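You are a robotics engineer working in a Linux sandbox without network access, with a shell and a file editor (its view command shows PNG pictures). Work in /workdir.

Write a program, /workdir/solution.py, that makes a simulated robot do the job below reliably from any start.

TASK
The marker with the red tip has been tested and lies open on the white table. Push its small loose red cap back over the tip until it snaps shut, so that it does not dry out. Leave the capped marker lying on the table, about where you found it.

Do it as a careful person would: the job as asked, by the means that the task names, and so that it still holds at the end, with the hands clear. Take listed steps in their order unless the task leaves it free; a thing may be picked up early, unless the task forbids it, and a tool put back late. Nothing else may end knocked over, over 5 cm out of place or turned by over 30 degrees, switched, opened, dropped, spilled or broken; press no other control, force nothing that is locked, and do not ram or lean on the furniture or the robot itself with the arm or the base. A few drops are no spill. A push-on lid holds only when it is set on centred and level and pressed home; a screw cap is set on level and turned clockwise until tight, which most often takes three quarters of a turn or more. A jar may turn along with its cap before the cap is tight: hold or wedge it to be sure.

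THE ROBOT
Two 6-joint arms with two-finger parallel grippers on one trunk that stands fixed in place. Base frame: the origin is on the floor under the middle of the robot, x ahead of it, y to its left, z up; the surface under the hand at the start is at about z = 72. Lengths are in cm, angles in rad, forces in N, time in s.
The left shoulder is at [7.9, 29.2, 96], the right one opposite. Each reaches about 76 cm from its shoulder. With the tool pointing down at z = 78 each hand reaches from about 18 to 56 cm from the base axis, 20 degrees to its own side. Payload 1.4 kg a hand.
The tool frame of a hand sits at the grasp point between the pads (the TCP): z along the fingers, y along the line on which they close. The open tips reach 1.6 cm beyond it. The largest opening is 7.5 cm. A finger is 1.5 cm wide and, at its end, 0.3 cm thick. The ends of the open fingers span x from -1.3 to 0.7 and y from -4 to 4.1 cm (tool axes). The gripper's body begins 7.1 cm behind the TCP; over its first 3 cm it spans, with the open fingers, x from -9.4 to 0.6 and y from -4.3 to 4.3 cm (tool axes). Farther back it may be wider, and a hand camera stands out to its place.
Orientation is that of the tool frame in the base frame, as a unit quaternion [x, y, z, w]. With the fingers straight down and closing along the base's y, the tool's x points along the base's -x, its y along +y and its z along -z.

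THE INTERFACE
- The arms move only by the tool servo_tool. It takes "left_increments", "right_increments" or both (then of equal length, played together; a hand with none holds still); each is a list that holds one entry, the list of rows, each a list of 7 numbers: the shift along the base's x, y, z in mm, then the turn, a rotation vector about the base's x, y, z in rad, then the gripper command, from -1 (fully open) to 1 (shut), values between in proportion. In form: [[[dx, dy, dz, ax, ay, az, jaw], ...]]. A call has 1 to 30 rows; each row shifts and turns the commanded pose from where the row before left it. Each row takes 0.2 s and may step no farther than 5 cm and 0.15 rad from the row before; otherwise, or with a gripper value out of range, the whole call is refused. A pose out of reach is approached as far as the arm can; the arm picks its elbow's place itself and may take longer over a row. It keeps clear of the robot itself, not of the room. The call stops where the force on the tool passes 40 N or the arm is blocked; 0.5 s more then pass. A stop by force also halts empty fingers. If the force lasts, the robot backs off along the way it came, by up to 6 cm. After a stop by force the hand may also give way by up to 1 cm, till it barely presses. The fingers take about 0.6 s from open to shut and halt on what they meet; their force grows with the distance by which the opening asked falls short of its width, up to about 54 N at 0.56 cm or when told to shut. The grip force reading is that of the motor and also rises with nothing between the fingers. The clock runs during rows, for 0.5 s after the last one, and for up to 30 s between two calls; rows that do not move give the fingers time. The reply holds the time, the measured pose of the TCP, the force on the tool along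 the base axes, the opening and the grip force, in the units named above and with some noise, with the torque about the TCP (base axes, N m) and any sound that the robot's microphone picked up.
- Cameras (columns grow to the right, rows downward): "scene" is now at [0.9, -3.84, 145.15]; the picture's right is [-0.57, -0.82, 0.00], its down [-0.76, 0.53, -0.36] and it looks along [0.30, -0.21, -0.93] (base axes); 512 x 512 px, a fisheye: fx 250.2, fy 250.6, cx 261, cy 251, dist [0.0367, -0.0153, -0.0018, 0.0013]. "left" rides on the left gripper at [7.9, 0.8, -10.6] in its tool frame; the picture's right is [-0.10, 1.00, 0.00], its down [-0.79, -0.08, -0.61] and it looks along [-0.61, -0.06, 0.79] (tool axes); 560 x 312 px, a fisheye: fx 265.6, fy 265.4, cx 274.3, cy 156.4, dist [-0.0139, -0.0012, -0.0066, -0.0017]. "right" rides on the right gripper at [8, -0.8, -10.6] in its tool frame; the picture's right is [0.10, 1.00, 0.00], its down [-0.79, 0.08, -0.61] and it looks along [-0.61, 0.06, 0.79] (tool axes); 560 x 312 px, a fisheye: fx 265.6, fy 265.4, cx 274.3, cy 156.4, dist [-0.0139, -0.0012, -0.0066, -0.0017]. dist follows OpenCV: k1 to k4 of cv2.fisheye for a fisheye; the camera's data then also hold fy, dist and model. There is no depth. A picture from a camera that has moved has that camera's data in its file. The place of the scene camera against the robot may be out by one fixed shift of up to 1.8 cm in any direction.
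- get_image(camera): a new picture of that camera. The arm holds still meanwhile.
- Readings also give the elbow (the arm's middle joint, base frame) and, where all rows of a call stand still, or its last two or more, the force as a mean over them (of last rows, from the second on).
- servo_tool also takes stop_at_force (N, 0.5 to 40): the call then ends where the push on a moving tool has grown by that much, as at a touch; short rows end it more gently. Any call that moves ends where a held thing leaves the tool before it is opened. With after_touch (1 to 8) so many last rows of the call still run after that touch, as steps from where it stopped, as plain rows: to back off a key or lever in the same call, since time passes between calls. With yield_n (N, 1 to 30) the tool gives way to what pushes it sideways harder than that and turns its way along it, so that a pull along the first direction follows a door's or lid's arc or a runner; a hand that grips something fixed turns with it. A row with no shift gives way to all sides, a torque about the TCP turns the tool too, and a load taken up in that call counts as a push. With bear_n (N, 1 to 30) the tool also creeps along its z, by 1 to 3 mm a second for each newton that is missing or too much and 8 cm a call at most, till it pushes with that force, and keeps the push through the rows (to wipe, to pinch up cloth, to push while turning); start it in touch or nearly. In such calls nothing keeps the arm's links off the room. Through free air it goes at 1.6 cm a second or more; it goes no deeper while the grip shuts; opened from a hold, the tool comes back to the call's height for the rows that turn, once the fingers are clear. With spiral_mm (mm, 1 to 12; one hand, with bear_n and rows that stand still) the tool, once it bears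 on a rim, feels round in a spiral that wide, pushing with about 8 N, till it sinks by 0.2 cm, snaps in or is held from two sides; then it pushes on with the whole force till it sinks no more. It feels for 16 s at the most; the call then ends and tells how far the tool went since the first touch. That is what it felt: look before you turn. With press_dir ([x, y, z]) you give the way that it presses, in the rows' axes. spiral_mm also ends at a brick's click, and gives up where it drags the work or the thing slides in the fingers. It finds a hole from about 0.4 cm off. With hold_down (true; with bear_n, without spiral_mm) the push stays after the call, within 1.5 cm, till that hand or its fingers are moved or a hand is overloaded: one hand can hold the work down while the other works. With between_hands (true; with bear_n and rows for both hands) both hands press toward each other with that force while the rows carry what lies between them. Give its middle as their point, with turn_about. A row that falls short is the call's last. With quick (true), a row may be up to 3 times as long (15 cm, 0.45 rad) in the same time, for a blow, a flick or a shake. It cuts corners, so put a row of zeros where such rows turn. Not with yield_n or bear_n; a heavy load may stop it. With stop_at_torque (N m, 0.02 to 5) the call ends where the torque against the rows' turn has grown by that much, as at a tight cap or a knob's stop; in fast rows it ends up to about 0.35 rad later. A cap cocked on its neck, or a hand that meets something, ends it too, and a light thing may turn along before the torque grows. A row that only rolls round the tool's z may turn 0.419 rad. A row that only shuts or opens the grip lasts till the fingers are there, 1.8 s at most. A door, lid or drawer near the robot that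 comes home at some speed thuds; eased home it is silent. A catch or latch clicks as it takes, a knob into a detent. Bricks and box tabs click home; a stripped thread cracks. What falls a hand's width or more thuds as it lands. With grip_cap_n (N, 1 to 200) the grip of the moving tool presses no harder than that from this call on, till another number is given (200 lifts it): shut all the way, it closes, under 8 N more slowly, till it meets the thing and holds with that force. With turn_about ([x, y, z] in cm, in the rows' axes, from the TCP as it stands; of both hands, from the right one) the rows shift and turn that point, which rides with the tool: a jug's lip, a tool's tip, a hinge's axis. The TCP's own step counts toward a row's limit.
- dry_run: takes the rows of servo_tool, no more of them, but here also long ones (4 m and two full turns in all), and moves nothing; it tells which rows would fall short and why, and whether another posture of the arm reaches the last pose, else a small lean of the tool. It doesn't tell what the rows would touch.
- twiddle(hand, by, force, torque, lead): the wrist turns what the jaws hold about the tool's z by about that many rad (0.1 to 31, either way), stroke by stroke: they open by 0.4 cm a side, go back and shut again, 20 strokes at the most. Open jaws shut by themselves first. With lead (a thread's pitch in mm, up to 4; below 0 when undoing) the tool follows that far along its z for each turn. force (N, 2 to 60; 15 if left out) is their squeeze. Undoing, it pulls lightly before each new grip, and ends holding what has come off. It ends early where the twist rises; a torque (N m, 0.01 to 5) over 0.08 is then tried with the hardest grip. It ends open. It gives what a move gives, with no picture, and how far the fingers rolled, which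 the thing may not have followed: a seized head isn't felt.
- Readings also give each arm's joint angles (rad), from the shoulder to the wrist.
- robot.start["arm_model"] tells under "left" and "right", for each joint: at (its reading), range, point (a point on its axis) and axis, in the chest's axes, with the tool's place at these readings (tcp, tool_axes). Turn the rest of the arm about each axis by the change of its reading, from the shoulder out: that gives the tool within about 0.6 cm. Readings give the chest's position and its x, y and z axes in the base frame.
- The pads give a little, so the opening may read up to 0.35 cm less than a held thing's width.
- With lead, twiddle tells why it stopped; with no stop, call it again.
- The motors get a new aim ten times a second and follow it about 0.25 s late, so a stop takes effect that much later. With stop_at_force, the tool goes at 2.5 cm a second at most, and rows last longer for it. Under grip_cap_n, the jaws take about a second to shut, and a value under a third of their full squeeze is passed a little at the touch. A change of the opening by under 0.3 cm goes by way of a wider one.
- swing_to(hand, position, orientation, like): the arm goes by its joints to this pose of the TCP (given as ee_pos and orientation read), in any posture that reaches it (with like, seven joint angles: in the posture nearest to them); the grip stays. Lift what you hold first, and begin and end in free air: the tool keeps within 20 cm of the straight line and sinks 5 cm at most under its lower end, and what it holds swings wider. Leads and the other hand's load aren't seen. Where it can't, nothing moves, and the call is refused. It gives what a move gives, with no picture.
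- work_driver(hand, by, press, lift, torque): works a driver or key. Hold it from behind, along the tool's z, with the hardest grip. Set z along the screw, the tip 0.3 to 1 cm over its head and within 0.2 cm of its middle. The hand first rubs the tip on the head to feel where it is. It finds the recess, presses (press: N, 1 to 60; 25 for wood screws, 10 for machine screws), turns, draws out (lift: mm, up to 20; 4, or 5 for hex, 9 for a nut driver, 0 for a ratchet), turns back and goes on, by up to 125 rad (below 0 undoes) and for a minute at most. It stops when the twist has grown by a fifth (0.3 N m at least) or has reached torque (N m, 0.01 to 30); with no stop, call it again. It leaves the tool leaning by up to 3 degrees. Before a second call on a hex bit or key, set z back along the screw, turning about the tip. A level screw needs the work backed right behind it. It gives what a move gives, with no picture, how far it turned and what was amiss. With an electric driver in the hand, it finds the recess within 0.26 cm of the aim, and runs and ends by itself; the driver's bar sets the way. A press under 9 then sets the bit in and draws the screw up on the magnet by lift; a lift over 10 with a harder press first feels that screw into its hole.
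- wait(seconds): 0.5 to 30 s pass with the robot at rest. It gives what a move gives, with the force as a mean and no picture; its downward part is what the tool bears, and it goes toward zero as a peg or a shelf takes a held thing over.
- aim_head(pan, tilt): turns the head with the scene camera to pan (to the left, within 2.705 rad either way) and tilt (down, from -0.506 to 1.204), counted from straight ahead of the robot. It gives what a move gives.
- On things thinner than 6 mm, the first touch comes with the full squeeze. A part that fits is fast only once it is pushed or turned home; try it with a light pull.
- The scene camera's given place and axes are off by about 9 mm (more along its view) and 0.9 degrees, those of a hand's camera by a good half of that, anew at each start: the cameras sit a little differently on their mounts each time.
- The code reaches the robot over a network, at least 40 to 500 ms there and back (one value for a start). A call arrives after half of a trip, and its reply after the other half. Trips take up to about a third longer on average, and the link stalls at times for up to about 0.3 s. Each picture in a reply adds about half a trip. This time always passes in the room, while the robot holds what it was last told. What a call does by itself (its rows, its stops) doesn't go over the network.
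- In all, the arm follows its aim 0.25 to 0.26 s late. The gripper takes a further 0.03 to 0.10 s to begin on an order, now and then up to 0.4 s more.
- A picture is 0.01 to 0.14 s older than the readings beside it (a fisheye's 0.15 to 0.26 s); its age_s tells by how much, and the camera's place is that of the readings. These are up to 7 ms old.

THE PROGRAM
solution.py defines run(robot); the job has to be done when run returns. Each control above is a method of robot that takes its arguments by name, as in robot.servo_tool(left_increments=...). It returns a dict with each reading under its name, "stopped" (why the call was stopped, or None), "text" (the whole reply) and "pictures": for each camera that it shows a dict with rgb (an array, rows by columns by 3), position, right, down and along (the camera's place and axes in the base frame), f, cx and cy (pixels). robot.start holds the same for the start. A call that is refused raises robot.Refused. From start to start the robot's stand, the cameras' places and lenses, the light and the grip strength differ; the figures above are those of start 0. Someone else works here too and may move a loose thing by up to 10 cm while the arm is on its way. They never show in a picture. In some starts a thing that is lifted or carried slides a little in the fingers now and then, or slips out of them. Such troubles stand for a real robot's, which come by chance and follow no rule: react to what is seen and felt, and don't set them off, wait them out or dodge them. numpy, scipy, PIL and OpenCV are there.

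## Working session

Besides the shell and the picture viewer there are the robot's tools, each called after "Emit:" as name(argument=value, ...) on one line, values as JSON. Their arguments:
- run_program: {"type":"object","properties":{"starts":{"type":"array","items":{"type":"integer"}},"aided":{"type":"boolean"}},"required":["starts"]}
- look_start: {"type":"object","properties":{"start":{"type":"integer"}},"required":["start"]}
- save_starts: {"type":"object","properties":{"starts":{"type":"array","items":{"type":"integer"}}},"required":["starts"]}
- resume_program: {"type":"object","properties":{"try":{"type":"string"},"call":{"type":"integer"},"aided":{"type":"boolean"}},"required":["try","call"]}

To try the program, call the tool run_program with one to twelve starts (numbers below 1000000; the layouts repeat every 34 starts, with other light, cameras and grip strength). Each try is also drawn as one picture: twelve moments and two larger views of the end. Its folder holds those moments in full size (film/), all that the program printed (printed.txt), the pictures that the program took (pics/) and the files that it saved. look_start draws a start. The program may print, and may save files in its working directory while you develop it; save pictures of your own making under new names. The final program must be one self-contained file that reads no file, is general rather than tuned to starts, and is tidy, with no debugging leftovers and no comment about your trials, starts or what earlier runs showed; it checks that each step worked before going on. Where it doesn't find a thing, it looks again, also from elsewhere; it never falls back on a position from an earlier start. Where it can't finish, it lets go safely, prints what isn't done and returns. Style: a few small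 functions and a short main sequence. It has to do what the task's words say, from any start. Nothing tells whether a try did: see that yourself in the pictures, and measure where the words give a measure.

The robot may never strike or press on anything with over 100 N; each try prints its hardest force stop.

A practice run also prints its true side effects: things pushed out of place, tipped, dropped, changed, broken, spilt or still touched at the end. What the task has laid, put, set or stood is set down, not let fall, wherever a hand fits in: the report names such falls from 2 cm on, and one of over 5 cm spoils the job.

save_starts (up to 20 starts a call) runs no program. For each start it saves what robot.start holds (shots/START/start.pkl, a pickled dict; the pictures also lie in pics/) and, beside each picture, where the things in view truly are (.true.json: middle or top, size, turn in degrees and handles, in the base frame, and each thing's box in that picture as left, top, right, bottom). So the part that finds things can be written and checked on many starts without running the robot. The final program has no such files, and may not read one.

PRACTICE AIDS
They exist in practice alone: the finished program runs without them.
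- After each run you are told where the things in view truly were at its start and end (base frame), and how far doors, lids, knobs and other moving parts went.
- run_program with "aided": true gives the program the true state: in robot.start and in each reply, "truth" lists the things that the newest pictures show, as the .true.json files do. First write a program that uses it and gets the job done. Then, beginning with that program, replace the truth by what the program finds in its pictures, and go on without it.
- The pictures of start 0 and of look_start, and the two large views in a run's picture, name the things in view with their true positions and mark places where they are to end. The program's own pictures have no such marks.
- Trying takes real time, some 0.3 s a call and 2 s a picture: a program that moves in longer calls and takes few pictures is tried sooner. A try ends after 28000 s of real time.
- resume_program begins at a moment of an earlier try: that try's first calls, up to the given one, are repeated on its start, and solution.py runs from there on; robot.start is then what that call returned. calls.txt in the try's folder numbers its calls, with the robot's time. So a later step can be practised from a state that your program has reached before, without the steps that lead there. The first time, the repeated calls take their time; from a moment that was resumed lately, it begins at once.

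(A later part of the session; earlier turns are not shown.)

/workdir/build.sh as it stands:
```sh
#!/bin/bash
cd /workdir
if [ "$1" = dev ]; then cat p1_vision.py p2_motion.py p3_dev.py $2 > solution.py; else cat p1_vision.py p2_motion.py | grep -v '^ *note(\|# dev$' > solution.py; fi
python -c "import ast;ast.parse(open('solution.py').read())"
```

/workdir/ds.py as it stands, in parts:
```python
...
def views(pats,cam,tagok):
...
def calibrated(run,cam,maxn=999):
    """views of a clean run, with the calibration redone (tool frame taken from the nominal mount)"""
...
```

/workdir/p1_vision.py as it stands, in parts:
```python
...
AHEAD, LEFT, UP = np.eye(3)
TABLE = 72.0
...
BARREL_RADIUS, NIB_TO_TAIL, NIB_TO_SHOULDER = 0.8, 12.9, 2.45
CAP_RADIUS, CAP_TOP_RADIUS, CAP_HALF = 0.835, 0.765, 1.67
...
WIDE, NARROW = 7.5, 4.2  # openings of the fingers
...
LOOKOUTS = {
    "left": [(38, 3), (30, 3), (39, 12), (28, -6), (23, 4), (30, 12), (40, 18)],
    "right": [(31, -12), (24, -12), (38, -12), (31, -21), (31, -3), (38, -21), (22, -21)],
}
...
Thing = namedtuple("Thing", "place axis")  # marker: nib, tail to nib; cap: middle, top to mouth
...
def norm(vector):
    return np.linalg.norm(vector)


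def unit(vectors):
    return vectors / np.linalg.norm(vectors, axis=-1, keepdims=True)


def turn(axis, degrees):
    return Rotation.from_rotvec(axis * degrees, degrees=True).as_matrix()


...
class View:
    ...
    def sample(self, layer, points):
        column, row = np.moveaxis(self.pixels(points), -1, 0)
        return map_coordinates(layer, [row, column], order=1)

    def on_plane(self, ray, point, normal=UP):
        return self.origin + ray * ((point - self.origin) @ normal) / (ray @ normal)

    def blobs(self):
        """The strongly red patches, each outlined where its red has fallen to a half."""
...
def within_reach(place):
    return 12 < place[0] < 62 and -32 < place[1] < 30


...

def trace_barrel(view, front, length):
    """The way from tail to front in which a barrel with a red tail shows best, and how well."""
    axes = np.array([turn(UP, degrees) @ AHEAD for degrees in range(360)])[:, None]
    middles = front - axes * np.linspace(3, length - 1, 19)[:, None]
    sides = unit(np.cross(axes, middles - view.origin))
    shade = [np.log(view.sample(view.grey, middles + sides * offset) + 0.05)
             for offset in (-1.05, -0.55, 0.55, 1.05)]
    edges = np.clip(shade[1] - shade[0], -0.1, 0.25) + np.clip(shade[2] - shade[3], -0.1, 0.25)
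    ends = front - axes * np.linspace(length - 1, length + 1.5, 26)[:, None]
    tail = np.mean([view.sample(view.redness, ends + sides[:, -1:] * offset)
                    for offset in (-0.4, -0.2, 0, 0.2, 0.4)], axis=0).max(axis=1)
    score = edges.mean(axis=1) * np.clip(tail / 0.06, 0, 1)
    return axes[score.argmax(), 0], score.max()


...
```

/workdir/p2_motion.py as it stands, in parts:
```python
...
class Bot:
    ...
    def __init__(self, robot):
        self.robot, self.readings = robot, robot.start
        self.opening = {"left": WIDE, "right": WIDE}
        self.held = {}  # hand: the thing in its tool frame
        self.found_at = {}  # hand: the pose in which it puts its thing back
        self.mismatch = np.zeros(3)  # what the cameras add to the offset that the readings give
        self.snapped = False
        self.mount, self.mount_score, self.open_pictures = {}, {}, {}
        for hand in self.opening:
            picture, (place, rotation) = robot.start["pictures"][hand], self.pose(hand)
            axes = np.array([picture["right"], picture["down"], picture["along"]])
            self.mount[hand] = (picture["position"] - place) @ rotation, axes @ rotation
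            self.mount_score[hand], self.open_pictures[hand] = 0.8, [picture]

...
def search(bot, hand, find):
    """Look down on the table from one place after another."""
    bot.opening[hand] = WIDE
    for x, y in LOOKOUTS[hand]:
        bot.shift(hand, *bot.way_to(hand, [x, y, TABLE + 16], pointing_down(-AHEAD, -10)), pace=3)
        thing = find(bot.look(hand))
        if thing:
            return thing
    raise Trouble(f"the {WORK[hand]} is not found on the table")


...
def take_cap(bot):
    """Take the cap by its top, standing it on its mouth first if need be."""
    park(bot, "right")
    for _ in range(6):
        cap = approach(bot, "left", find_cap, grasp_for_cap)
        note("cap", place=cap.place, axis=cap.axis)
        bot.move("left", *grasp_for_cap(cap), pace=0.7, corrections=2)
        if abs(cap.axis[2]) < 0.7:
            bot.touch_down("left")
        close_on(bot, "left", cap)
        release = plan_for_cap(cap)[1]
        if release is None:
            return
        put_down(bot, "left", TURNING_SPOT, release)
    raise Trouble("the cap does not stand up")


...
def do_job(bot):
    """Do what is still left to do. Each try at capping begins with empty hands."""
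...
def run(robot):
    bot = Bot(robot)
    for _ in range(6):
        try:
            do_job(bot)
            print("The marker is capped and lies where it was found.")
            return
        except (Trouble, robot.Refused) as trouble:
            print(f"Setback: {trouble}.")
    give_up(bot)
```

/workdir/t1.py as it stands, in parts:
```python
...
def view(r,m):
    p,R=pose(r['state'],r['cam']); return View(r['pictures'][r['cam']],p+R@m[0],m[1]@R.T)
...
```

```bash
cd /workdir; cp p1_vision.py p1_old.py; python - <<'EOF'
s=open('p1_vision.py').read()
i=s.index("def trace_barrel")
s=s[:i]+'''def barrel_contrast(view, front, axes, start, end):
    """How well the edges of a full-width barrel show between two distances behind its front."""
    middles = front - axes * np.linspace(start, end, 19)[:, None]
    sides = unit(np.cross(axes, middles - view.origin))
    shade = [np.log(view.sample(view.grey, middles + sides * offset) + 0.05)
             for offset in (-1.05, -0.55, 0.55, 1.05)]
    edges = np.clip(shade[1] - shade[0], -0.1, 0.25) + np.clip(shade[2] - shade[3], -0.1, 0.25)
    return edges.mean(axis=-1)


def trace_barrel(view, front, length):
    """The way from tail to front in which a barrel with a red tail shows best, and how well."""
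    axes = np.array([turn(UP, degrees) @ AHEAD for degrees in range(360)])[:, None]
    ends = front - axes * np.linspace(length - 1, length + 1.5, 26)[:, None]
    sides = unit(np.cross(axes, ends - view.origin))
    tail = np.mean([view.sample(view.redness, ends + sides * offset)
                    for offset in (-0.4, -0.2, 0, 0.2, 0.4)], axis=0).max(axis=1)
    score = barrel_contrast(view, front, axes, 3, length - 1) * np.clip(tail / 0.06, 0, 1)
    return axes[score.argmax(), 0], score.max()


def narrowing(view, front, axis):
    """From 1 where the barrel narrows toward its front, as at the nib, to 0.1 where it widens."""
    at_front = barrel_contrast(view, front, axis, 0.5, 2)
    at_tail = barrel_contrast(view, front, axis, NIB_TO_TAIL - 2, NIB_TO_TAIL - 0.5)
    return np.clip(0.7 + 2 * (at_tail - at_front), 0.1, 1)


def find_marker(view, capped):
    """The marker on the table, open or capped, or None."""
    least, most, behind_nib = (2.4, 4.6, NIB_TO_SHOULDER - CAP_HALF) if capped else (0.25, 1.0, 0)
    found, best = None, 0.035
    for blob in view.blobs():
        front = view.on_plane(blob.ray, (TABLE + BARREL_RADIUS) * UP)
        if within_reach(front) and least < blob.span * norm(front - view.origin) < most:
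            axis, score = trace_barrel(view, front, NIB_TO_TAIL - behind_nib)
            score *= view.sample(view.redness, front[None])[0]  # a sliver of the tail is paler
            if not capped:
                score *= narrowing(view, front, axis)
            if score > best:
                found, best = Thing(front + behind_nib * axis, axis), score
    return found
'''
open('p1_vision.py','w').write(s)
s=open('p2_motion.py').read()
s=s.replace('''    """Look down on the table from one place after another."""
    bot.opening[hand] = WIDE
    for x, y in LOOKOUTS[hand]:''','''    """Look down on the table from one place after another, beginning elsewhere after a setback."""
    bot.opening[hand] = WIDE
    for x, y in np.roll(LOOKOUTS[hand], -bot.setbacks, axis=0):''')
s=s.replace("        self.snapped = False\n        self.mount,","        self.snapped, self.setbacks = False, 0\n        self.mount,")
s=s.replace('''    for _ in range(6):
        try:
            do_job(bot)''','''    while bot.setbacks < 6:
        try:
            do_job(bot)''')
s=s.replace('''            print(f"Setback: {trouble}.")
''','''            print(f"Setback: {trouble}.")
            bot.setbacks += 1
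''')
open('p2_motion.py','w').write(s)
EOF
./build.sh; diff clean_v2.py solution.py
cat > t27.py <<'EOF'
from ds import *
import multiprocessing as mp
O={}; exec(open('clean_v2.py').read(),O)
def cmp(n,j,v,pic):
    ov=O['View'](pic,v.origin,v.axes); R=[]
    for capped in (False,True):
        a,b=O['find_marker'](ov,capped),find_marker(v,capped)
        if (a is None)!=(b is None) or (a and (norm(a.place-b.place)>0.1 or a.axis@b.axis<0.9995)):
            f=lambda t:t and (t.place.round(1).tolist(),t.axis.round(2).tolist())
            R.append(f'{n} capped={capped} old {f(a)} new {f(b)}')
    return R
def job(d):
    R=[];k=0
    if os.path.exists(f'runs/{d}/log.pkl'):
        for n,j,v in views([d],'right',lambda t:t.startswith(('take_marker','check'))): R+=cmp(n,j,v,j['pictures']['right']);k+=1
    else:
        A=list(calibrated(d,'right'))
        for n,j,v in A[:3]+A[-1:]: R+=cmp(n,j,v,j);k+=1
    return R,k
ds=sorted(os.path.basename(d) for d in glob.glob('runs/0*') if 10<=int(os.path.basename(d)[:3]) and int(os.path.basename(d)[:3])!=20)
with mp.Pool(2) as p: out=p.map(job,ds)
print(sum(k for _,k in out),'views'); print('\n'.join(sum((r for r,_ in out),[])))
EOF
time python t27.py
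```

```text
12a13
> from scipy.spatial.distance import pdist
83c84
<         return unit(np.c_[flat[:, 0], np.ones(len(flat))]) @ self.axes
---
>         return unit(np.c_[flat[:, 0], np.ones(len(flat))] @ self.axes)
113c114
<             yield Blob(unit(outline.mean(axis=0)), outline, np.arccos(min((outline @ outline.T).min(), 1)))
---
>             yield Blob(unit(outline.mean(axis=0)), outline, pdist(outline).max())
189,192c190,192
< def trace_barrel(view, front, length):
<     """The way from tail to front in which a barrel with a red tail shows best, and how well."""
<     axes = np.array([turn(UP, degrees) @ AHEAD for degrees in range(360)])[:, None]
<     middles = front - axes * np.linspace(3, length - 1, 19)[:, None]
---
> def barrel_contrast(view, front, axes, start, end):
>     """How well the edges of a full-width barrel show between two distances behind its front."""
>     middles = front - axes * np.linspace(start, end, 19)[:, None]
196a197,202
>     return edges.mean(axis=-1)
> 
> 
> def trace_barrel(view, front, length):
>     """The way from tail to front in which a barrel with a red tail shows best, and how well."""
>     axes = np.array([turn(UP, degrees) @ AHEAD for degrees in range(360)])[:, None]
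198c204,205
<     tail = np.mean([view.sample(view.redness, ends + sides[:, -1:] * offset)
---
>     sides = unit(np.cross(axes, ends - view.origin))
>     tail = np.mean([view.sample(view.redness, ends + sides * offset)
200c207
<     score = edges.mean(axis=1) * np.clip(tail / 0.06, 0, 1)
---
>     score = barrel_contrast(view, front, axes, 3, length - 1) * np.clip(tail / 0.06, 0, 1)
203a211,217
> def narrowing(view, front, axis):
>     """From 1 where the barrel narrows toward its front, as at the nib, to 0.1 where it widens."""
>     at_front = barrel_contrast(view, front, axis, 0.5, 2)
>     at_tail = barrel_contrast(view, front, axis, NIB_TO_TAIL - 2, NIB_TO_TAIL - 0.5)
>     return np.clip(0.7 + 2 * (at_tail - at_front), 0.1, 1)
> 
> 
212a227,228
>             if not capped:
>                 score *= narrowing(view, front, axis)
249c265
<         self.snapped = False
---
>         self.snapped, self.setbacks = False, 0
383c399
<     """Look down on the table from one place after another."""
---
>     """Look down on the table from one place after another, beginning elsewhere after a setback."""
385c401
<     for x, y in LOOKOUTS[hand]:
---
>     for x, y in np.roll(LOOKOUTS[hand], -bot.setbacks, axis=0):
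694c710
<     for _ in range(6):
---
>     while bot.setbacks < 6:
700a717
>             bot.setbacks += 1
429 views
014_start25 100 capped=False old ([42.6, -11.6, 72.8], [1.0, -0.02, 0.0]) new None
014_start26 102 capped=False old ([43.2, -14.4, 72.8], [1.0, -0.02, 0.0]) new None
014_start27 101 capped=False old ([48.0, -9.7, 72.8], [1.0, 0.02, 0.0]) new None
014_start28 85 capped=False old ([43.4, -9.7, 72.8], [1.0, 0.03, 0.0]) new None
014_start29 104 capped=False old ([43.5, -14.2, 72.8], [1.0, 0.0, 0.0]) new None
014_start31 101 capped=False old ([48.3, -11.7, 72.8], [1.0, 0.0, 0.0]) new None
015_start101/pics/143_right.png capped=False old ([49.2, -8.0, 72.8], [1.0, 0.0, 0.0]) new None
015_start707/pics/115_right.png capped=False old ([48.0, -9.6, 72.8], [1.0, 0.02, 0.0]) new None
015_start909/pics/017_right.png capped=False old None new ([29.4, -10.8, 72.8], [-1.0, 0.02, 0.0])
016_start0 205 capped=False old ([38.2, -9.1, 72.8], [1.0, 0.09, 0.0]) new None
016_start1 142 capped=False old ([43.5, -9.7, 72.8], [1.0, 0.0, 0.0]) new None
017_start0 147 capped=False old ([38.3, -9.3, 72.8], [1.0, 0.09, 0.0]) new None
017_start1 107 capped=False old ([44.8, -14.9, 72.8], [0.8, -0.6, 0.0]) new None
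017_start1 109 capped=False old ([44.9, -14.5, 72.8], [0.77, -0.64, 0.0]) new None
017_start1 126 capped=False old ([44.0, -10.2, 72.8], [1.0, -0.03, 0.0]) new None
017_start3 188 capped=False old ([46.5, -8.4, 72.8], [1.0, 0.07, 0.0]) new None
017_start5 111 capped=False old ([43.2, -8.7, 72.8], [1.0, 0.0, 0.0]) new None
017_start5 113 capped=False old ([43.2, -8.7, 72.8], [1.0, 0.03, 0.0]) new None
018_start0 216 capped=True old ([31.0, 17.6, 72.8], [0.56, -0.83, 0.0]) new None
018_start4 155 capped=False old ([32.3, -14.6, 72.8], [0.8, 0.6, 0.0]) new None
019_start1 124 capped=False old ([43.8, -10.3, 72.8], [1.0, -0.03, 0.0]) new None
019_start3 221 capped=False old ([48.7, -8.5, 72.8], [1.0, 0.0, 0.0]) new None
021_start0 158 capped=False old ([31.5, -11.6, 72.8], [1.0, -0.02, 0.0]) new None
021_start4 145 capped=False old ([27.6, -8.6, 72.8], [0.99, -0.14, 0.0]) new None
021_start5 270 capped=False old ([42.9, -7.5, 72.8], [1.0, 0.07, 0.0]) new None
022_start20003/pics/019_right.png capped=False old None new ([34.0, -10.6, 72.8], [-1.0, 0.09, 0.0])
022_start20005/pics/108_right.png capped=False old ([43.0, -8.9, 72.8], [1.0, 0.02, 0.0]) new None
022_start20009/pics/109_right.png capped=False old ([43.7, -8.9, 72.8], [1.0, -0.02, 0.0]) new None
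023_start31001/pics/128_right.png capped=False old ([48.2, -9.7, 72.8], [1.0, 0.03, 0.0]) new None
023_start31002/pics/136_right.png capped=False old ([43.3, -9.8, 72.8], [1.0, 0.02, 0.0]) new None
023_start31004/pics/128_right.png capped=False old ([47.8, -9.6, 72.8], [1.0, 0.0, 0.0]) new None
024_start31009 15 capped=False old ([43.4, -10.3, 72.8], [1.0, -0.02, 0.0]) new ([30.4, -9.8, 72.8], [-1.0, 0.07, 0.0])
real	0m24.139s
user	0m38.345s
sys	0m1.816s
```

```bash
cd /workdir; cp solution.py clean_v3.py; cat mkinj.py; cat p4_inj.py | head -60; ls p4*
```

```text
"""practice only: let go on purpose at a chosen call.  args: start:hand:tag:nth"""
import sys,pickle
D={}
for a in sys.argv[1:]:
    n,h,tag,k=a.split(':'); s=pickle.load(open(f'shots/{n}/start.pkl','rb')); D[tuple(round(v) for v in s['left_ee_pos']+s['right_ee_pos'])]=(h,tag,int(k))
open('p4_inj.py','w').write(f'INJ={D!r}\n'+'''
_servo=Proxy.servo_tool
def servo_tool(s,**k):
    if not hasattr(s,'inj'):
        p=np.r_[s.start['left_ee_pos'],s.start['right_ee_pos']]; key=min(INJ,key=lambda q:norm(p-q)); s.inj=list(INJ[key]) if norm(p-key)<1.5 else [0,'none',0]
    h,tag,n=s.inj
    if tag in s.who() and h+'_increments' in k:
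        s.inj[2]-=1
        if n==1:
            rows=k[h+'_increments'][0]; m=len(rows)//2
            k[h+'_increments']=[[r[:6]+[0.2 if m<=i<m+3 else r[6]] for i,r in enumerate(rows+[[0]*6+[1]]*5)][:30]]
            note('LET GO '+h)
    return _servo(s,**k)
Proxy.servo_tool=servo_tool
''')
INJ={(27, 5, 98, 34, -20, 91): ('left', 'line_up/steer', 2), (36, 16, 95, 34, -20, 99): ('right', 'present', 1), (31, 13, 100, 39, -18, 91): ('right', 'put_down', 1), (31, 13, 101, 35, -19, 94): ('left', 'present', 1), (37, 13, 91, 29, -16, 101): ('left', 'slide_on', 8), (32, 11, 95, 35, -18, 96): ('right', 'put_down', 2)}

_servo=Proxy.servo_tool
def servo_tool(s,**k):
    if not hasattr(s,'inj'):
        p=np.r_[s.start['left_ee_pos'],s.start['right_ee_pos']]; key=min(INJ,key=lambda q:norm(p-q)); s.inj=list(INJ[key]) if norm(p-key)<1.5 else [0,'none',0]
    h,tag,n=s.inj
    if tag in s.who() and h+'_increments' in k:
        s.inj[2]-=1
        if n==1:
            rows=k[h+'_increments'][0]; m=len(rows)//2
            k[h+'_increments']=[[r[:6]+[0.2 if m<=i<m+3 else r[6]] for i,r in enumerate(rows+[[0]*6+[1]]*5)][:30]]
            note('LET GO '+h)
    return _servo(s,**k)
Proxy.servo_tool=servo_tool
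p4_inj.py
p4_mix.py
p4_mov.py
```

```bash
cd /workdir; ./build.sh dev p4_inj.py; wc -l solution.py
```

```text
766 solution.py
```

Emit:
run_program(starts=[0,1,3,5], aided=true)

```text
start 0: the program ran to its end; ended at 213 s after 157 calls; force stops 0; side effects: none; picture: runs/025_start0/film.png
truly, at the start (base frame, cm): marker middle [31.4, -10.0, 72.8], turned -90.0 degrees; refill pot cap middle [40.5, -27.5, 77.2], turned -2.0 degrees; ruler middle [38.8, 24.0, 72.1], turned -88.0 degrees; marker cap middle [38.0, 4.0, 73.7], turned -90.0 degrees; ink refill pot middle [40.5, -27.5, 74.8], turned -2.0 degrees; refill pot cap middle [41.0, -35.5, 77.2], turned -16.0 degrees; ink refill pot middle [41.0, -35.5, 74.8], turned -16.0 degrees; refill pot cap middle [40.0, -43.5, 77.2], turned -32.0 degrees; ink refill pot middle [40.0, -43.5, 74.8], turned -32.0 degrees; paper strip middle [63.1, 22.6, 72.4], its own corners [[48.2, 27.2, 72.0], [48.3, 17.9, 73.8], [78.0, 18.2, 73.3], [77.9, 27.6, 72.0]], 100% lying open; marker cap middle [37.8, 51.8, 73.2], turned 178.0 degrees; marker cap middle [44.1, 51.8, 73.2], turned 2.0 degrees
truly, at the end (base frame, cm): marker middle [31.2, -10.1, 72.8], turned -89.0 degrees; marker cap middle [25.7, -10.2, 72.9], turned 90.0 degrees; ruler middle [38.8, 24.0, 72.1], turned -88.0 degrees; refill pot cap middle [40.5, -27.5, 77.2], turned -2.0 degrees; ink refill pot middle [40.5, -27.5, 74.8], turned -2.0 degrees; refill pot cap middle [41.0, -35.5, 77.2], turned -16.0 degrees; ink refill pot middle [41.0, -35.5, 74.8], turned -16.0 degrees; refill pot cap middle [40.0, -43.5, 77.2], turned -32.0 degrees; ink refill pot middle [40.0, -43.5, 74.8], turned -32.0 degrees; paper strip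 middle [63.1, 22.6, 72.4], its own corners [[48.2, 27.2, 72.0], [48.3, 17.9, 73.8], [78.0, 18.2, 73.3], [77.9, 27.6, 72.0]], 100% lying open; marker cap middle [37.8, 51.8, 73.2], turned 178.0 degrees; marker cap middle [44.1, 51.8, 73.2], turned 2.0 degrees; marker middle [40.8, 56.7, 73.1], turned -2.0 degrees
Setback: the right hand has lost the marker.
The marker is capped and lies where it was found.

start 1: the program ran to its end; ended at 148 s after 122 calls; force stops 0; side effects: none; picture: runs/025_start1/film.png
truly, at the start (base frame, cm): marker middle [36.4, -10.0, 72.8], turned -90.0 degrees; refill pot cap middle [45.5, -27.5, 77.2], turned -2.0 degrees; ink refill pot middle [45.5, -27.5, 74.8], turned -2.0 degrees; refill pot cap middle [46.0, -35.5, 77.2], turned -16.0 degrees; ink refill pot middle [46.0, -35.5, 74.8], turned -16.0 degrees; marker cap middle [43.0, 4.0, 73.7], turned -90.0 degrees; refill pot cap middle [45.0, -43.5, 77.2], turned -32.0 degrees; ink refill pot middle [45.0, -43.5, 74.8], turned -32.0 degrees; ruler middle [43.8, 24.0, 72.1], turned -88.0 degrees
truly, at the end (base frame, cm): marker middle [36.3, -10.2, 72.8], turned -91.0 degrees; marker cap middle [30.7, -10.1, 72.9], turned 88.0 degrees; refill pot cap middle [45.5, -27.5, 77.2], turned -2.0 degrees; ink refill pot middle [45.5, -27.5, 74.8], turned -2.0 degrees; ruler middle [43.8, 24.0, 72.1], turned -88.0 degrees; refill pot cap middle [46.0, -35.5, 77.2], turned -16.0 degrees; ink refill pot middle [46.0, -35.5, 74.8], turned -16.0 degrees; refill pot cap middle [45.0, -43.5, 77.2], turned -32.0 degrees; ink refill pot middle [45.0, -43.5, 74.8], turned -32.0 degrees; paper strip middle [68.1, 22.6, 72.4], its own corners [[53.2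, 27.2, 72.0], [53.3, 17.9, 73.8], [83.0, 18.2, 73.3], [82.9, 27.6, 72.0]], 100% lying open; marker cap middle [42.8, 51.8, 73.2], turned 178.0 degrees; marker cap middle [49.1, 51.8, 73.2], turned 2.0 degrees; marker middle [45.8, 56.7, 73.1], turned -2.0 degrees
Setback: the right hand has lost the marker.
The marker is capped and lies where it was found.

start 3: the program ran to its end; ended at 284 s after 205 calls; force stops 0; side effects: none; picture: runs/025_start3/film.png
truly, at the start (base frame, cm): marker middle [41.4, -10.0, 72.8], turned -90.0 degrees; refill pot cap middle [50.5, -27.5, 77.2], turned -2.0 degrees; ink refill pot middle [50.5, -27.5, 74.8], turned -2.0 degrees; refill pot cap middle [51.0, -35.5, 77.2], turned -16.0 degrees; ink refill pot middle [51.0, -35.5, 74.8], turned -16.0 degrees; refill pot cap middle [50.0, -43.5, 77.2], turned -32.0 degrees; marker cap middle [48.0, 4.0, 73.7], turned -90.0 degrees; ink refill pot middle [50.0, -43.5, 74.8], turned -32.0 degrees; ruler middle [48.8, 24.0, 72.1], turned -88.0 degrees
truly, at the end (base frame, cm): marker middle [41.6, -9.9, 72.8], turned -91.0 degrees; marker cap middle [36.1, -9.8, 72.9], turned -91.0 degrees; refill pot cap middle [50.5, -27.5, 77.2], turned -2.0 degrees; ink refill pot middle [50.5, -27.5, 74.8], turned -2.0 degrees; ruler middle [48.8, 24.0, 72.1], turned -88.0 degrees; refill pot cap middle [51.0, -35.5, 77.2], turned -16.0 degrees; ink refill pot middle [51.0, -35.5, 74.8], turned -16.0 degrees; refill pot cap middle [50.0, -43.5, 77.2], turned -32.0 degrees; ink refill pot middle [50.0, -43.5, 74.8], turned -32.0 degrees; marker cap middle [47.8, 51.8, 73.2], turned 178.0 degrees; paper strip middle [73.1, 22.6, 72.4], its own corners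 [[58.2, 27.2, 72.0], [58.3, 17.9, 73.8], [88.0, 18.2, 73.3], [87.9, 27.6, 72.0]], 100% lying open; marker cap middle [54.1, 51.8, 73.2], turned 2.0 degrees
Setback: the left hand has lost the cap.
The marker is capped and lies where it was found.

start 5: the program ran to its end; ended at 135 s after 124 calls; force stops 0; side effects: none; picture: runs/025_start5/film.png
truly, at the start (base frame, cm): marker middle [36.4, -10.0, 72.8], turned -90.0 degrees; refill pot cap middle [45.5, -27.5, 77.2], turned -2.0 degrees; ink refill pot middle [45.5, -27.5, 74.8], turned -2.0 degrees; marker cap middle [43.0, 4.0, 73.7], turned -90.0 degrees; refill pot cap middle [46.0, -35.5, 77.2], turned -16.0 degrees; ruler middle [43.8, 24.0, 72.1], turned -88.0 degrees; ink refill pot middle [46.0, -35.5, 74.8], turned -16.0 degrees; refill pot cap middle [45.0, -43.5, 77.2], turned -32.0 degrees; ink refill pot middle [45.0, -43.5, 74.8], turned -32.0 degrees; paper strip middle [68.1, 22.6, 72.4], its own corners [[53.2, 27.2, 72.0], [53.3, 17.9, 73.8], [83.0, 18.2, 73.3], [82.9, 27.6, 72.0]], 100% lying open
truly, at the end (base frame, cm): marker middle [36.5, -9.9, 72.8], turned -90.0 degrees; marker cap middle [31.0, -9.8, 72.9], turned 89.0 degrees; refill pot cap middle [45.5, -27.5, 77.2], turned -2.0 degrees; ink refill pot middle [45.5, -27.5, 74.8], turned -2.0 degrees; ruler middle [43.8, 24.0, 72.1], turned -88.0 degrees; refill pot cap middle [46.0, -35.5, 77.2], turned -16.0 degrees; ink refill pot middle [46.0, -35.5, 74.8], turned -16.0 degrees; refill pot cap middle [45.0, -43.5, 77.2], turned -32.0 degrees; ink refill pot middle [45.0, -43.5, 74.8], turned -32.0 degrees; paper strip middle [68.1, 22.6, 72.4], its own corners [[53.2, 27.2, 72.0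], [53.3, 17.9, 73.8], [83.0, 18.2, 73.3], [82.9, 27.6, 72.0]], 100% lying open; marker cap middle [42.8, 51.8, 73.2], turned 178.0 degrees; marker cap middle [49.1, 51.8, 73.2], turned 2.0 degrees
Setback: the right hand has lost the marker.
The marker is capped and lies where it was found.
```

```bash
cd /workdir; ./build.sh; md5sum solution.py clean_v3.py; grep -n "note(\|# dev\|pickle\|truth" solution.py; awk 'length>110' solution.py | wc -l; python -m pyflakes solution.py 2>&1 | head
```

```text
3b5f8b885f1057875e6a079944194d5c  solution.py
3b5f8b885f1057875e6a079944194d5c  clean_v3.py
0
python3.13: No module named pyflakes
```

Emit:
run_program(starts=[31009,47100,47101,47102,47103,47104,47105,47106,47107,47108,47109,47110])

```text
start 31009: the program ran to its end; ended at 128 s after 104 calls; force stops 0; side effects: none; picture: runs/026_start31009/film.png
truly, at the start (base frame, cm): marker middle [36.4, -10.0, 72.8], turned -90.0 degrees; refill pot cap middle [45.5, -27.5, 77.2], turned -2.0 degrees; ink refill pot middle [45.5, -27.5, 74.8], turned -2.0 degrees; marker cap middle [43.0, 4.0, 73.7], turned -90.0 degrees; refill pot cap middle [46.0, -35.5, 77.2], turned -16.0 degrees; ink refill pot middle [46.0, -35.5, 74.8], turned -16.0 degrees; ruler middle [43.8, 24.0, 72.1], turned -88.0 degrees; refill pot cap middle [45.0, -43.5, 77.2], turned -32.0 degrees; ink refill pot middle [45.0, -43.5, 74.8], turned -32.0 degrees; paper strip middle [68.1, 22.6, 72.4], its own corners [[53.2, 27.2, 72.0], [53.3, 17.9, 73.8], [83.0, 18.2, 73.3], [82.9, 27.6, 72.0]], 100% lying open
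truly, at the end (base frame, cm): marker middle [36.5, -10.0, 72.8], turned -90.0 degrees; marker cap middle [30.9, -10.0, 72.9], turned 89.0 degrees; refill pot cap middle [45.5, -27.5, 77.2], turned -2.0 degrees; ink refill pot middle [45.5, -27.5, 74.8], turned -2.0 degrees; ruler middle [43.8, 24.0, 72.1], turned -88.0 degrees; refill pot cap middle [46.0, -35.5, 77.2], turned -16.0 degrees; ink refill pot middle [46.0, -35.5, 74.8], turned -16.0 degrees; refill pot cap middle [45.0, -43.5, 77.2], turned -32.0 degrees; ink refill pot middle [45.0, -43.5, 74.8], turned -32.0 degrees; paper strip middle [68.1, 22.6, 72.4], its own corners [[53.2, 27.2, 72.0], [53.3, 17.9, 73.8], [83.0, 18.2, 73.3], [82.9, 27.6, 72.0]], 100% lying open; marker cap middle [42.8, 51.8, 73.2], turned 178.0 degrees; marker cap middle [49.1, 51.8, 73.2], turned 2.0 degrees; marker middle [45.8, 56.7, 73.1], turned -2.0 degrees
The marker is capped and lies where it was found.

start 47100: the program ran to its end; ended at 114 s after 107 calls; force stops 0; side effects: none; picture: runs/026_start47100/film.png
truly, at the start (base frame, cm): marker middle [36.4, -15.0, 72.8], turned -90.0 degrees; marker cap middle [43.0, -1.0, 73.7], turned -90.0 degrees; ruler middle [43.8, 19.0, 72.1], turned -88.0 degrees; refill pot cap middle [45.5, -32.5, 77.2], turned -2.0 degrees; ink refill pot middle [45.5, -32.5, 74.8], turned -2.0 degrees; refill pot cap middle [46.0, -40.5, 77.2], turned -16.0 degrees; ink refill pot middle [46.0, -40.5, 74.8], turned -16.0 degrees; refill pot cap middle [45.0, -48.5, 77.2], turned -32.0 degrees; paper strip middle [68.1, 17.6, 72.4], its own corners [[53.2, 22.2, 72.0], [53.3, 12.9, 73.8], [83.0, 13.2, 73.3], [82.9, 22.6, 72.0]], 100% lying open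; ink refill pot middle [45.0, -48.5, 74.8], turned -32.0 degrees; marker cap middle [42.8, 46.8, 73.2], turned 178.0 degrees
truly, at the end (base frame, cm): marker middle [36.3, -16.1, 72.8], turned -92.0 degrees; marker cap middle [30.8, -15.9, 72.9], turned 88.0 degrees; refill pot cap middle [45.5, -32.5, 77.2], turned -2.0 degrees; ruler middle [43.8, 19.0, 72.1], turned -88.0 degrees; ink refill pot middle [45.5, -32.5, 74.8], turned -2.0 degrees; refill pot cap middle [46.0, -40.5, 77.2], turned -16.0 degrees; ink refill pot middle [46.0, -40.5, 74.8], turned -16.0 degrees; refill pot cap middle [45.0, -48.5, 77.2], turned -32.0 degrees; ink refill pot middle [45.0, -48.5, 74.8], turned -32.0 degrees; marker cap middle [42.8, 46.8, 73.2], turned 178.0 degrees; marker cap middle [49.1, 46.8, 73.2], turned 2.0 degrees; paper strip middle [68.1, 17.6, 72.4], its own corners [[53.2, 22.2, 72.0], [53.3, 12.9, 73.8], [83.0, 13.2, 73.3], [82.9, 22.6, 72.0]], 100% lying open; marker middle [45.8, 51.7, 73.1], turned -2.0 degrees; marker middle [42.8, 52.3, 73.1], turned 178.0 degrees; tray of untested markers middle [47.5, 52.0, 72.7], turned -90.0 degrees; marker middle [49.1, 52.3, 73.1], turned 2.0 degrees
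The marker is capped and lies where it was found.

start 47101: the program ran to its end; ended at 129 s after 110 calls; force stops 0; side effects: none; picture: runs/026_start47101/film.png
truly, at the start (base frame, cm): marker middle [41.4, -10.0, 72.8], turned -90.0 degrees; marker cap middle [48.0, 4.0, 73.7], turned -90.0 degrees; refill pot cap middle [50.5, -27.5, 77.2], turned -2.0 degrees; ink refill pot middle [50.5, -27.5, 74.8], turned -2.0 degrees; ruler middle [48.8, 24.0, 72.1], turned -88.0 degrees; refill pot cap middle [51.0, -35.5, 77.2], turned -16.0 degrees; ink refill pot middle [51.0, -35.5, 74.8], turned -16.0 degrees; refill pot cap middle [50.0, -43.5, 77.2], turned -32.0 degrees; ink refill pot middle [50.0, -43.5, 74.8], turned -32.0 degrees
truly, at the end (base frame, cm): marker middle [41.6, -9.7, 72.8], turned -90.0 degrees; marker cap middle [36.0, -9.7, 72.9], turned 89.0 degrees; refill pot cap middle [50.5, -27.5, 77.2], turned -2.0 degrees; ink refill pot middle [50.5, -27.5, 74.8], turned -2.0 degrees; ruler middle [48.8, 24.0, 72.1], turned -88.0 degrees; refill pot cap middle [51.0, -35.5, 77.2], turned -16.0 degrees; ink refill pot middle [51.0, -35.5, 74.8], turned -16.0 degrees; refill pot cap middle [50.0, -43.5, 77.2], turned -32.0 degrees; ink refill pot middle [50.0, -43.5, 74.8], turned -32.0 degrees; marker cap middle [47.8, 51.8, 73.2], turned 178.0 degrees; paper strip middle [73.1, 22.6, 72.4], its own corners [[58.2, 27.2, 72.0], [58.3, 17.9, 73.8], [88.0, 18.2, 73.3], [87.9, 27.6, 72.0]], 100% lying open; marker cap middle [54.1, 51.8, 73.2], turned 2.0 degrees
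The marker is capped and lies where it was found.

start 47102: the program ran to its end; ended at 117 s after 104 calls; force stops 0; side effects: none; picture: runs/026_start47102/film.png
truly, at the start (base frame, cm): marker middle [31.4, -10.0, 72.8], turned -90.0 degrees; refill pot cap middle [40.5, -27.5, 77.2], turned -2.0 degrees; marker cap middle [38.0, 4.0, 73.7], turned -90.0 degrees; ink refill pot middle [40.5, -27.5, 74.8], turned -2.0 degrees; refill pot cap middle [41.0, -35.5, 77.2], turned -16.0 degrees; ink refill pot middle [41.0, -35.5, 74.8], turned -16.0 degrees; ruler middle [38.8, 24.0, 72.1], turned -88.0 degrees; refill pot cap middle [40.0, -43.5, 77.2], turned -32.0 degrees; ink refill pot middle [40.0, -43.5, 74.8], turned -32.0 degrees
truly, at the end (base frame, cm): marker middle [31.5, -9.9, 72.8], turned -89.0 degrees; marker cap middle [26.0, -9.9, 72.9], turned 90.0 degrees; refill pot cap middle [40.5, -27.5, 77.2], turned -2.0 degrees; ruler middle [38.8, 24.0, 72.1], turned -88.0 degrees; ink refill pot middle [40.5, -27.5, 74.8], turned -2.0 degrees; refill pot cap middle [41.0, -35.5, 77.2], turned -16.0 degrees; ink refill pot middle [41.0, -35.5, 74.8], turned -16.0 degrees; refill pot cap middle [40.0, -43.5, 77.2], turned -32.0 degrees; ink refill pot middle [40.0, -43.5, 74.8], turned -32.0 degrees; paper strip middle [63.1, 22.6, 72.4], its own corners [[48.2, 27.2, 72.0], [48.3, 17.9, 73.8], [78.0, 18.2, 73.3], [77.9, 27.6, 72.0]], 100% lying open; marker cap middle [37.8, 51.8, 73.2], turned 178.0 degrees; marker cap middle [44.1, 51.8, 73.2], turned 2.0 degrees; marker middle [40.8, 56.7, 73.1], turned -2.0 degrees
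The marker is capped and lies where it was found.

start 47103: the program ran to its end; ended at 120 s after 109 calls; force stops 0; side effects: none; picture: runs/026_start47103/film.png
truly, at the start (base frame, cm): marker middle [36.4, -10.0, 72.8], turned -90.0 degrees; refill pot cap middle [45.5, -27.5, 77.2], turned -2.0 degrees; ink refill pot middle [45.5, -27.5, 74.8], turned -2.0 degrees; marker cap middle [43.0, 4.0, 73.7], turned -90.0 degrees; ruler middle [43.8, 24.0, 72.1], turned -88.0 degrees; refill pot cap middle [46.0, -35.5, 77.2], turned -16.0 degrees; ink refill pot middle [46.0, -35.5, 74.8], turned -16.0 degrees; refill pot cap middle [45.0, -43.5, 77.2], turned -32.0 degrees; ink refill pot middle [45.0, -43.5, 74.8], turned -32.0 degrees
truly, at the end (base frame, cm): marker middle [36.5, -9.7, 72.8], turned -89.0 degrees; marker cap middle [31.0, -9.8, 72.9], turned 90.0 degrees; refill pot cap middle [45.5, -27.5, 77.2], turned -2.0 degrees; ink refill pot middle [45.5, -27.5, 74.8], turned -2.0 degrees; ruler middle [43.8, 24.0, 72.1], turned -88.0 degrees; refill pot cap middle [46.0, -35.5, 77.2], turned -16.0 degrees; ink refill pot middle [46.0, -35.5, 74.8], turned -16.0 degrees; refill pot cap middle [45.0, -43.5, 77.2], turned -32.0 degrees; ink refill pot middle [45.0, -43.5, 74.8], turned -32.0 degrees; paper strip middle [68.1, 22.6, 72.4], its own corners [[53.2, 27.2, 72.0], [53.3, 17.9, 73.8], [83.0, 18.2, 73.3], [82.9, 27.6, 72.0]], 100% lying open; marker cap middle [42.8, 51.8, 73.2], turned 178.0 degrees; marker cap middle [49.1, 51.8, 73.2], turned 2.0 degrees; marker middle [45.8, 56.7, 73.1], turned -2.0 degrees
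The marker is capped and lies where it was found.

start 47104: the program ran to its end; ended at 130 s after 110 calls; force stops 0; side effects: none; picture: runs/026_start47104/film.png
truly, at the start (base frame, cm): marker middle [36.4, -15.0, 72.8], turned -90.0 degrees; refill pot cap middle [45.5, -32.5, 77.2], turned -2.0 degrees; ink refill pot middle [45.5, -32.5, 74.8], turned -2.0 degrees; refill pot cap middle [46.0, -40.5, 77.2], turned -16.0 degrees; ink refill pot middle [46.0, -40.5, 74.8], turned -16.0 degrees; marker cap middle [43.0, -1.0, 73.7], turned -90.0 degrees; refill pot cap middle [45.0, -48.5, 77.2], turned -32.0 degrees; ink refill pot middle [45.0, -48.5, 74.8], turned -32.0 degrees; ruler middle [43.8, 19.0, 72.1], turned -88.0 degrees
truly, at the end (base frame, cm): marker middle [36.4, -14.7, 72.8], turned -91.0 degrees; marker cap middle [30.9, -14.7, 72.9], turned 89.0 degrees; refill pot cap middle [45.5, -32.5, 77.2], turned -2.0 degrees; ruler middle [43.8, 19.0, 72.1], turned -88.0 degrees; ink refill pot middle [45.5, -32.5, 74.8], turned -2.0 degrees; refill pot cap middle [46.0, -40.5, 77.2], turned -16.0 degrees; ink refill pot middle [46.0, -40.5, 74.8], turned -16.0 degrees; refill pot cap middle [45.0, -48.5, 77.2], turned -32.0 degrees; ink refill pot middle [45.0, -48.5, 74.8], turned -32.0 degrees; marker cap middle [42.8, 46.8, 73.2], turned 178.0 degrees; marker cap middle [49.1, 46.8, 73.2], turned 2.0 degrees; paper strip middle [68.1, 17.6, 72.4], its own corners [[53.2, 22.2, 72.0], [53.3, 12.9, 73.8], [83.0, 13.2, 73.3], [82.9, 22.6, 72.0]], 100% lying open; marker middle [45.8, 51.7, 73.1], turned -2.0 degrees; marker middle [42.8, 52.3, 73.1], turned 178.0 degrees; tray of untested markers middle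 [47.5, 52.0, 72.7], turned -90.0 degrees; marker middle [49.1, 52.3, 73.1], turned 2.0 degrees
The marker is capped and lies where it was found.

start 47105: the program ran to its end; ended at 141 s after 107 calls; force stops 0; side effects: none; picture: runs/026_start47105/film.png
truly, at the start (base frame, cm): marker middle [41.4, -10.0, 72.8], turned -90.0 degrees; refill pot cap middle [50.5, -27.5, 77.2], turned -2.0 degrees; ink refill pot middle [50.5, -27.5, 74.8], turned -2.0 degrees; marker cap middle [48.0, 4.0, 73.7], turned -90.0 degrees; ruler middle [48.8, 24.0, 72.1], turned -88.0 degrees; refill pot cap middle [51.0, -35.5, 77.2], turned -16.0 degrees; ink refill pot middle [51.0, -35.5, 74.8], turned -16.0 degrees; refill pot cap middle [50.0, -43.5, 77.2], turned -32.0 degrees; ink refill pot middle [50.0, -43.5, 74.8], turned -32.0 degrees
truly, at the end (base frame, cm): marker middle [41.7, -9.8, 72.8], turned -90.0 degrees; marker cap middle [36.2, -9.8, 72.9], turned 89.0 degrees; refill pot cap middle [50.5, -27.5, 77.2], turned -2.0 degrees; ink refill pot middle [50.5, -27.5, 74.8], turned -2.0 degrees; ruler middle [48.8, 24.0, 72.1], turned -88.0 degrees; refill pot cap middle [51.0, -35.5, 77.2], turned -16.0 degrees; ink refill pot middle [51.0, -35.5, 74.8], turned -16.0 degrees; refill pot cap middle [50.0, -43.5, 77.2], turned -32.0 degrees; ink refill pot middle [50.0, -43.5, 74.8], turned -32.0 degrees; marker cap middle [47.8, 51.8, 73.2], turned 178.0 degrees; paper strip middle [73.1, 22.6, 72.4], its own corners [[58.2, 27.2, 72.0], [58.3, 17.9, 73.8], [88.0, 18.2, 73.3], [87.9, 27.6, 72.0]], 100% lying open; marker cap middle [54.1, 51.8, 73.2], turned 2.0 degrees
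The marker is capped and lies where it was found.

start 47106: the program ran to its end; ended at 116 s after 90 calls; force stops 0; side effects: none; picture: runs/026_start47106/film.png
truly, at the start (base frame, cm): marker middle [31.4, -10.0, 72.8], turned -90.0 degrees; refill pot cap middle [40.5, -27.5, 77.2], turned -2.0 degrees; ink refill pot middle [40.5, -27.5, 74.8], turned -2.0 degrees; refill pot cap middle [41.0, -35.5, 77.2], turned -16.0 degrees; marker cap middle [38.0, 4.0, 73.7], turned -90.0 degrees; ink refill pot middle [41.0, -35.5, 74.8], turned -16.0 degrees; refill pot cap middle [40.0, -43.5, 77.2], turned -32.0 degrees; ruler middle [38.8, 24.0, 72.1], turned -88.0 degrees; ink refill pot middle [40.0, -43.5, 74.8], turned -32.0 degrees
truly, at the end (base frame, cm): marker middle [31.4, -10.0, 72.8], turned -90.0 degrees; refill pot cap middle [40.5, -27.5, 77.2], turned -2.0 degrees; ink refill pot middle [40.5, -27.5, 74.8], turned -2.0 degrees; refill pot cap middle [41.0, -35.5, 77.2], turned -16.0 degrees; ruler middle [38.8, 24.0, 72.1], turned -88.0 degrees; ink refill pot middle [41.0, -35.5, 74.8], turned -16.0 degrees; refill pot cap middle [40.0, -43.5, 77.2], turned -32.0 degrees; ink refill pot middle [40.0, -43.5, 74.8], turned -32.0 degrees; paper strip middle [63.1, 22.6, 72.4], its own corners [[48.2, 27.2, 72.0], [48.3, 17.9, 73.8], [78.0, 18.2, 73.3], [77.9, 27.6, 72.0]], 100% lying open; marker cap middle [37.8, 51.8, 73.2], turned 178.0 degrees; marker cap middle [44.1, 51.8, 73.2], turned 2.0 degrees; marker middle [40.8, 56.7, 73.1], turned -2.0 degrees; tray of untested markers middle [42.5, 57.0, 72.7], turned -90.0 degrees; marker middle [37.8, 57.3, 73.1], turned 178.0 degrees
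Setback: the left hand has missed the cap.
Setback: the cap is not found on the table.
Setback: the cap is not found on the table.
Setback: the cap is not found on the table.
Setback: the cap is not found on the table.
Setback: the cap is not found on the table.
Not done: the marker is not capped.

start 47107: the program ran to its end; ended at 148 s after 108 calls; force stops 0; side effects: none; picture: runs/026_start47107/film.png
truly, at the start (base frame, cm): marker middle [36.4, -10.0, 72.8], turned -90.0 degrees; refill pot cap middle [45.5, -27.5, 77.2], turned -2.0 degrees; marker cap middle [43.0, 4.0, 73.7], turned -90.0 degrees; ink refill pot middle [45.5, -27.5, 74.8], turned -2.0 degrees; refill pot cap middle [46.0, -35.5, 77.2], turned -16.0 degrees; ink refill pot middle [46.0, -35.5, 74.8], turned -16.0 degrees; ruler middle [43.8, 24.0, 72.1], turned -88.0 degrees; refill pot cap middle [45.0, -43.5, 77.2], turned -32.0 degrees; ink refill pot middle [45.0, -43.5, 74.8], turned -32.0 degrees; paper strip middle [68.1, 22.6, 72.4], its own corners [[53.2, 27.2, 72.0], [53.3, 17.9, 73.8], [83.0, 18.2, 73.3], [82.9, 27.6, 72.0]], 100% lying open
truly, at the end (base frame, cm): marker middle [36.4, -9.4, 72.8], turned -90.0 degrees; marker cap middle [30.8, -9.5, 72.9], turned 90.0 degrees; refill pot cap middle [45.5, -27.5, 77.2], turned -2.0 degrees; ink refill pot middle [45.5, -27.5, 74.8], turned -2.0 degrees; ruler middle [43.8, 24.0, 72.1], turned -88.0 degrees; refill pot cap middle [46.0, -35.5, 77.2], turned -16.0 degrees; ink refill pot middle [46.0, -35.5, 74.8], turned -16.0 degrees; refill pot cap middle [45.0, -43.5, 77.2], turned -32.0 degrees; ink refill pot middle [45.0, -43.5, 74.8], turned -32.0 degrees; paper strip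 middle [68.1, 22.6, 72.4], its own corners [[53.2, 27.2, 72.0], [53.3, 17.9, 73.8], [83.0, 18.2, 73.3], [82.9, 27.6, 72.0]], 100% lying open; marker cap middle [42.8, 51.8, 73.2], turned 178.0 degrees; marker cap middle [49.1, 51.8, 73.2], turned 2.0 degrees; marker middle [45.8, 56.7, 73.1], turned -2.0 degrees
The marker is capped and lies where it was found.

start 47108: the program ran to its end; ended at 104 s after 94 calls; force stops 0; side effects: none; picture: runs/026_start47108/film.png
truly, at the start (base frame, cm): marker middle [36.4, -15.0, 72.8], turned -90.0 degrees; refill pot cap middle [45.5, -32.5, 77.2], turned -2.0 degrees; ink refill pot middle [45.5, -32.5, 74.8], turned -2.0 degrees; refill pot cap middle [46.0, -40.5, 77.2], turned -16.0 degrees; marker cap middle [43.0, -1.0, 73.7], turned -90.0 degrees; ink refill pot middle [46.0, -40.5, 74.8], turned -16.0 degrees; ruler middle [43.8, 19.0, 72.1], turned -88.0 degrees; refill pot cap middle [45.0, -48.5, 77.2], turned -32.0 degrees; ink refill pot middle [45.0, -48.5, 74.8], turned -32.0 degrees
truly, at the end (base frame, cm): marker middle [36.0, -15.8, 72.8], turned -91.0 degrees; marker cap middle [30.5, -15.7, 72.9], turned 89.0 degrees; refill pot cap middle [45.5, -32.5, 77.2], turned -2.0 degrees; ink refill pot middle [45.5, -32.5, 74.8], turned -2.0 degrees; ruler middle [43.8, 19.0, 72.1], turned -88.0 degrees; refill pot cap middle [46.0, -40.5, 77.2], turned -16.0 degrees; ink refill pot middle [46.0, -40.5, 74.8], turned -16.0 degrees; refill pot cap middle [45.0, -48.5, 77.2], turned -32.0 degrees; ink refill pot middle [45.0, -48.5, 74.8], turned -32.0 degrees; marker cap middle [42.8, 46.8, 73.2], turned 178.0 degrees; marker cap middle [49.1, 46.8, 73.2],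 turned 2.0 degrees; paper strip middle [68.1, 17.6, 72.4], its own corners [[53.2, 22.2, 72.0], [53.3, 12.9, 73.8], [83.0, 13.2, 73.3], [82.9, 22.6, 72.0]], 100% lying open; marker middle [45.8, 51.7, 73.1], turned -2.0 degrees; marker middle [42.8, 52.3, 73.1], turned 178.0 degrees; tray of untested markers middle [47.5, 52.0, 72.7], turned -90.0 degrees; marker middle [49.1, 52.3, 73.1], turned 2.0 degrees
The marker is capped and lies where it was found.

start 47109: the program ran to its end; ended at 119 s after 102 calls; force stops 0; side effects: none; picture: runs/026_start47109/film.png
truly, at the start (base frame, cm): marker middle [41.4, -10.0, 72.8], turned -90.0 degrees; refill pot cap middle [50.5, -27.5, 77.2], turned -2.0 degrees; marker cap middle [48.0, 4.0, 73.7], turned -90.0 degrees; ink refill pot middle [50.5, -27.5, 74.8], turned -2.0 degrees; refill pot cap middle [51.0, -35.5, 77.2], turned -16.0 degrees; ink refill pot middle [51.0, -35.5, 74.8], turned -16.0 degrees; ruler middle [48.8, 24.0, 72.1], turned -88.0 degrees; refill pot cap middle [50.0, -43.5, 77.2], turned -32.0 degrees; ink refill pot middle [50.0, -43.5, 74.8], turned -32.0 degrees
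truly, at the end (base frame, cm): marker middle [41.6, -9.9, 72.8], turned -90.0 degrees; marker cap middle [36.0, -9.9, 72.9], turned 89.0 degrees; refill pot cap middle [50.5, -27.5, 77.2], turned -2.0 degrees; ink refill pot middle [50.5, -27.5, 74.8], turned -2.0 degrees; ruler middle [48.8, 24.0, 72.1], turned -88.0 degrees; refill pot cap middle [51.0, -35.5, 77.2], turned -16.0 degrees; ink refill pot middle [51.0, -35.5, 74.8], turned -16.0 degrees; refill pot cap middle [50.0, -43.5, 77.2], turned -32.0 degrees; ink refill pot middle [50.0, -43.5, 74.8], turned -32.0 degrees; marker cap middle [47.8, 51.8, 73.2], turned 178.0 degrees; paper strip middle [73.1, 22.6, 72.4], its own corners [[58.2, 27.2, 72.0], [58.3, 17.9, 73.8], [88.0, 18.2, 73.3], [87.9, 27.6, 72.0]], 100% lying open
The marker is capped and lies where it was found.

start 47110: the program ran to its end; ended at 125 s after 112 calls; force stops 0; side effects: none; picture: runs/026_start47110/film.png
truly, at the start (base frame, cm): marker middle [31.4, -10.0, 72.8], turned -90.0 degrees; refill pot cap middle [40.5, -27.5, 77.2], turned -2.0 degrees; ink refill pot middle [40.5, -27.5, 74.8], turned -2.0 degrees; refill pot cap middle [41.0, -35.5, 77.2], turned -16.0 degrees; ink refill pot middle [41.0, -35.5, 74.8], turned -16.0 degrees; marker cap middle [38.0, 4.0, 73.7], turned -90.0 degrees; refill pot cap middle [40.0, -43.5, 77.2], turned -32.0 degrees; ink refill pot middle [40.0, -43.5, 74.8], turned -32.0 degrees; ruler middle [38.8, 24.0, 72.1], turned -88.0 degrees
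truly, at the end (base frame, cm): marker middle [31.4, -9.9, 72.8], turned -90.0 degrees; marker cap middle [25.9, -10.0, 72.9], turned 90.0 degrees; ruler middle [38.8, 24.0, 72.1], turned -88.0 degrees; refill pot cap middle [40.5, -27.5, 77.2], turned -2.0 degrees; ink refill pot middle [40.5, -27.5, 74.8], turned -2.0 degrees; refill pot cap middle [41.0, -35.5, 77.2], turned -16.0 degrees; ink refill pot middle [41.0, -35.5, 74.8], turned -16.0 degrees; refill pot cap middle [40.0, -43.5, 77.2], turned -32.0 degrees; ink refill pot middle [40.0, -43.5, 74.8], turned -32.0 degrees; paper strip middle [63.1, 22.6, 72.4], its own corners [[48.2, 27.2, 72.0], [48.3, 17.9, 73.8], [78.0, 18.2, 73.3], [77.9, 27.6, 72.0]], 100% lying open; marker cap middle [44.1, 51.8, 73.2], turned 2.0 degrees; marker middle [40.8, 56.7, 73.1], turned -2.0 degrees
The marker is capped and lies where it was found.
```

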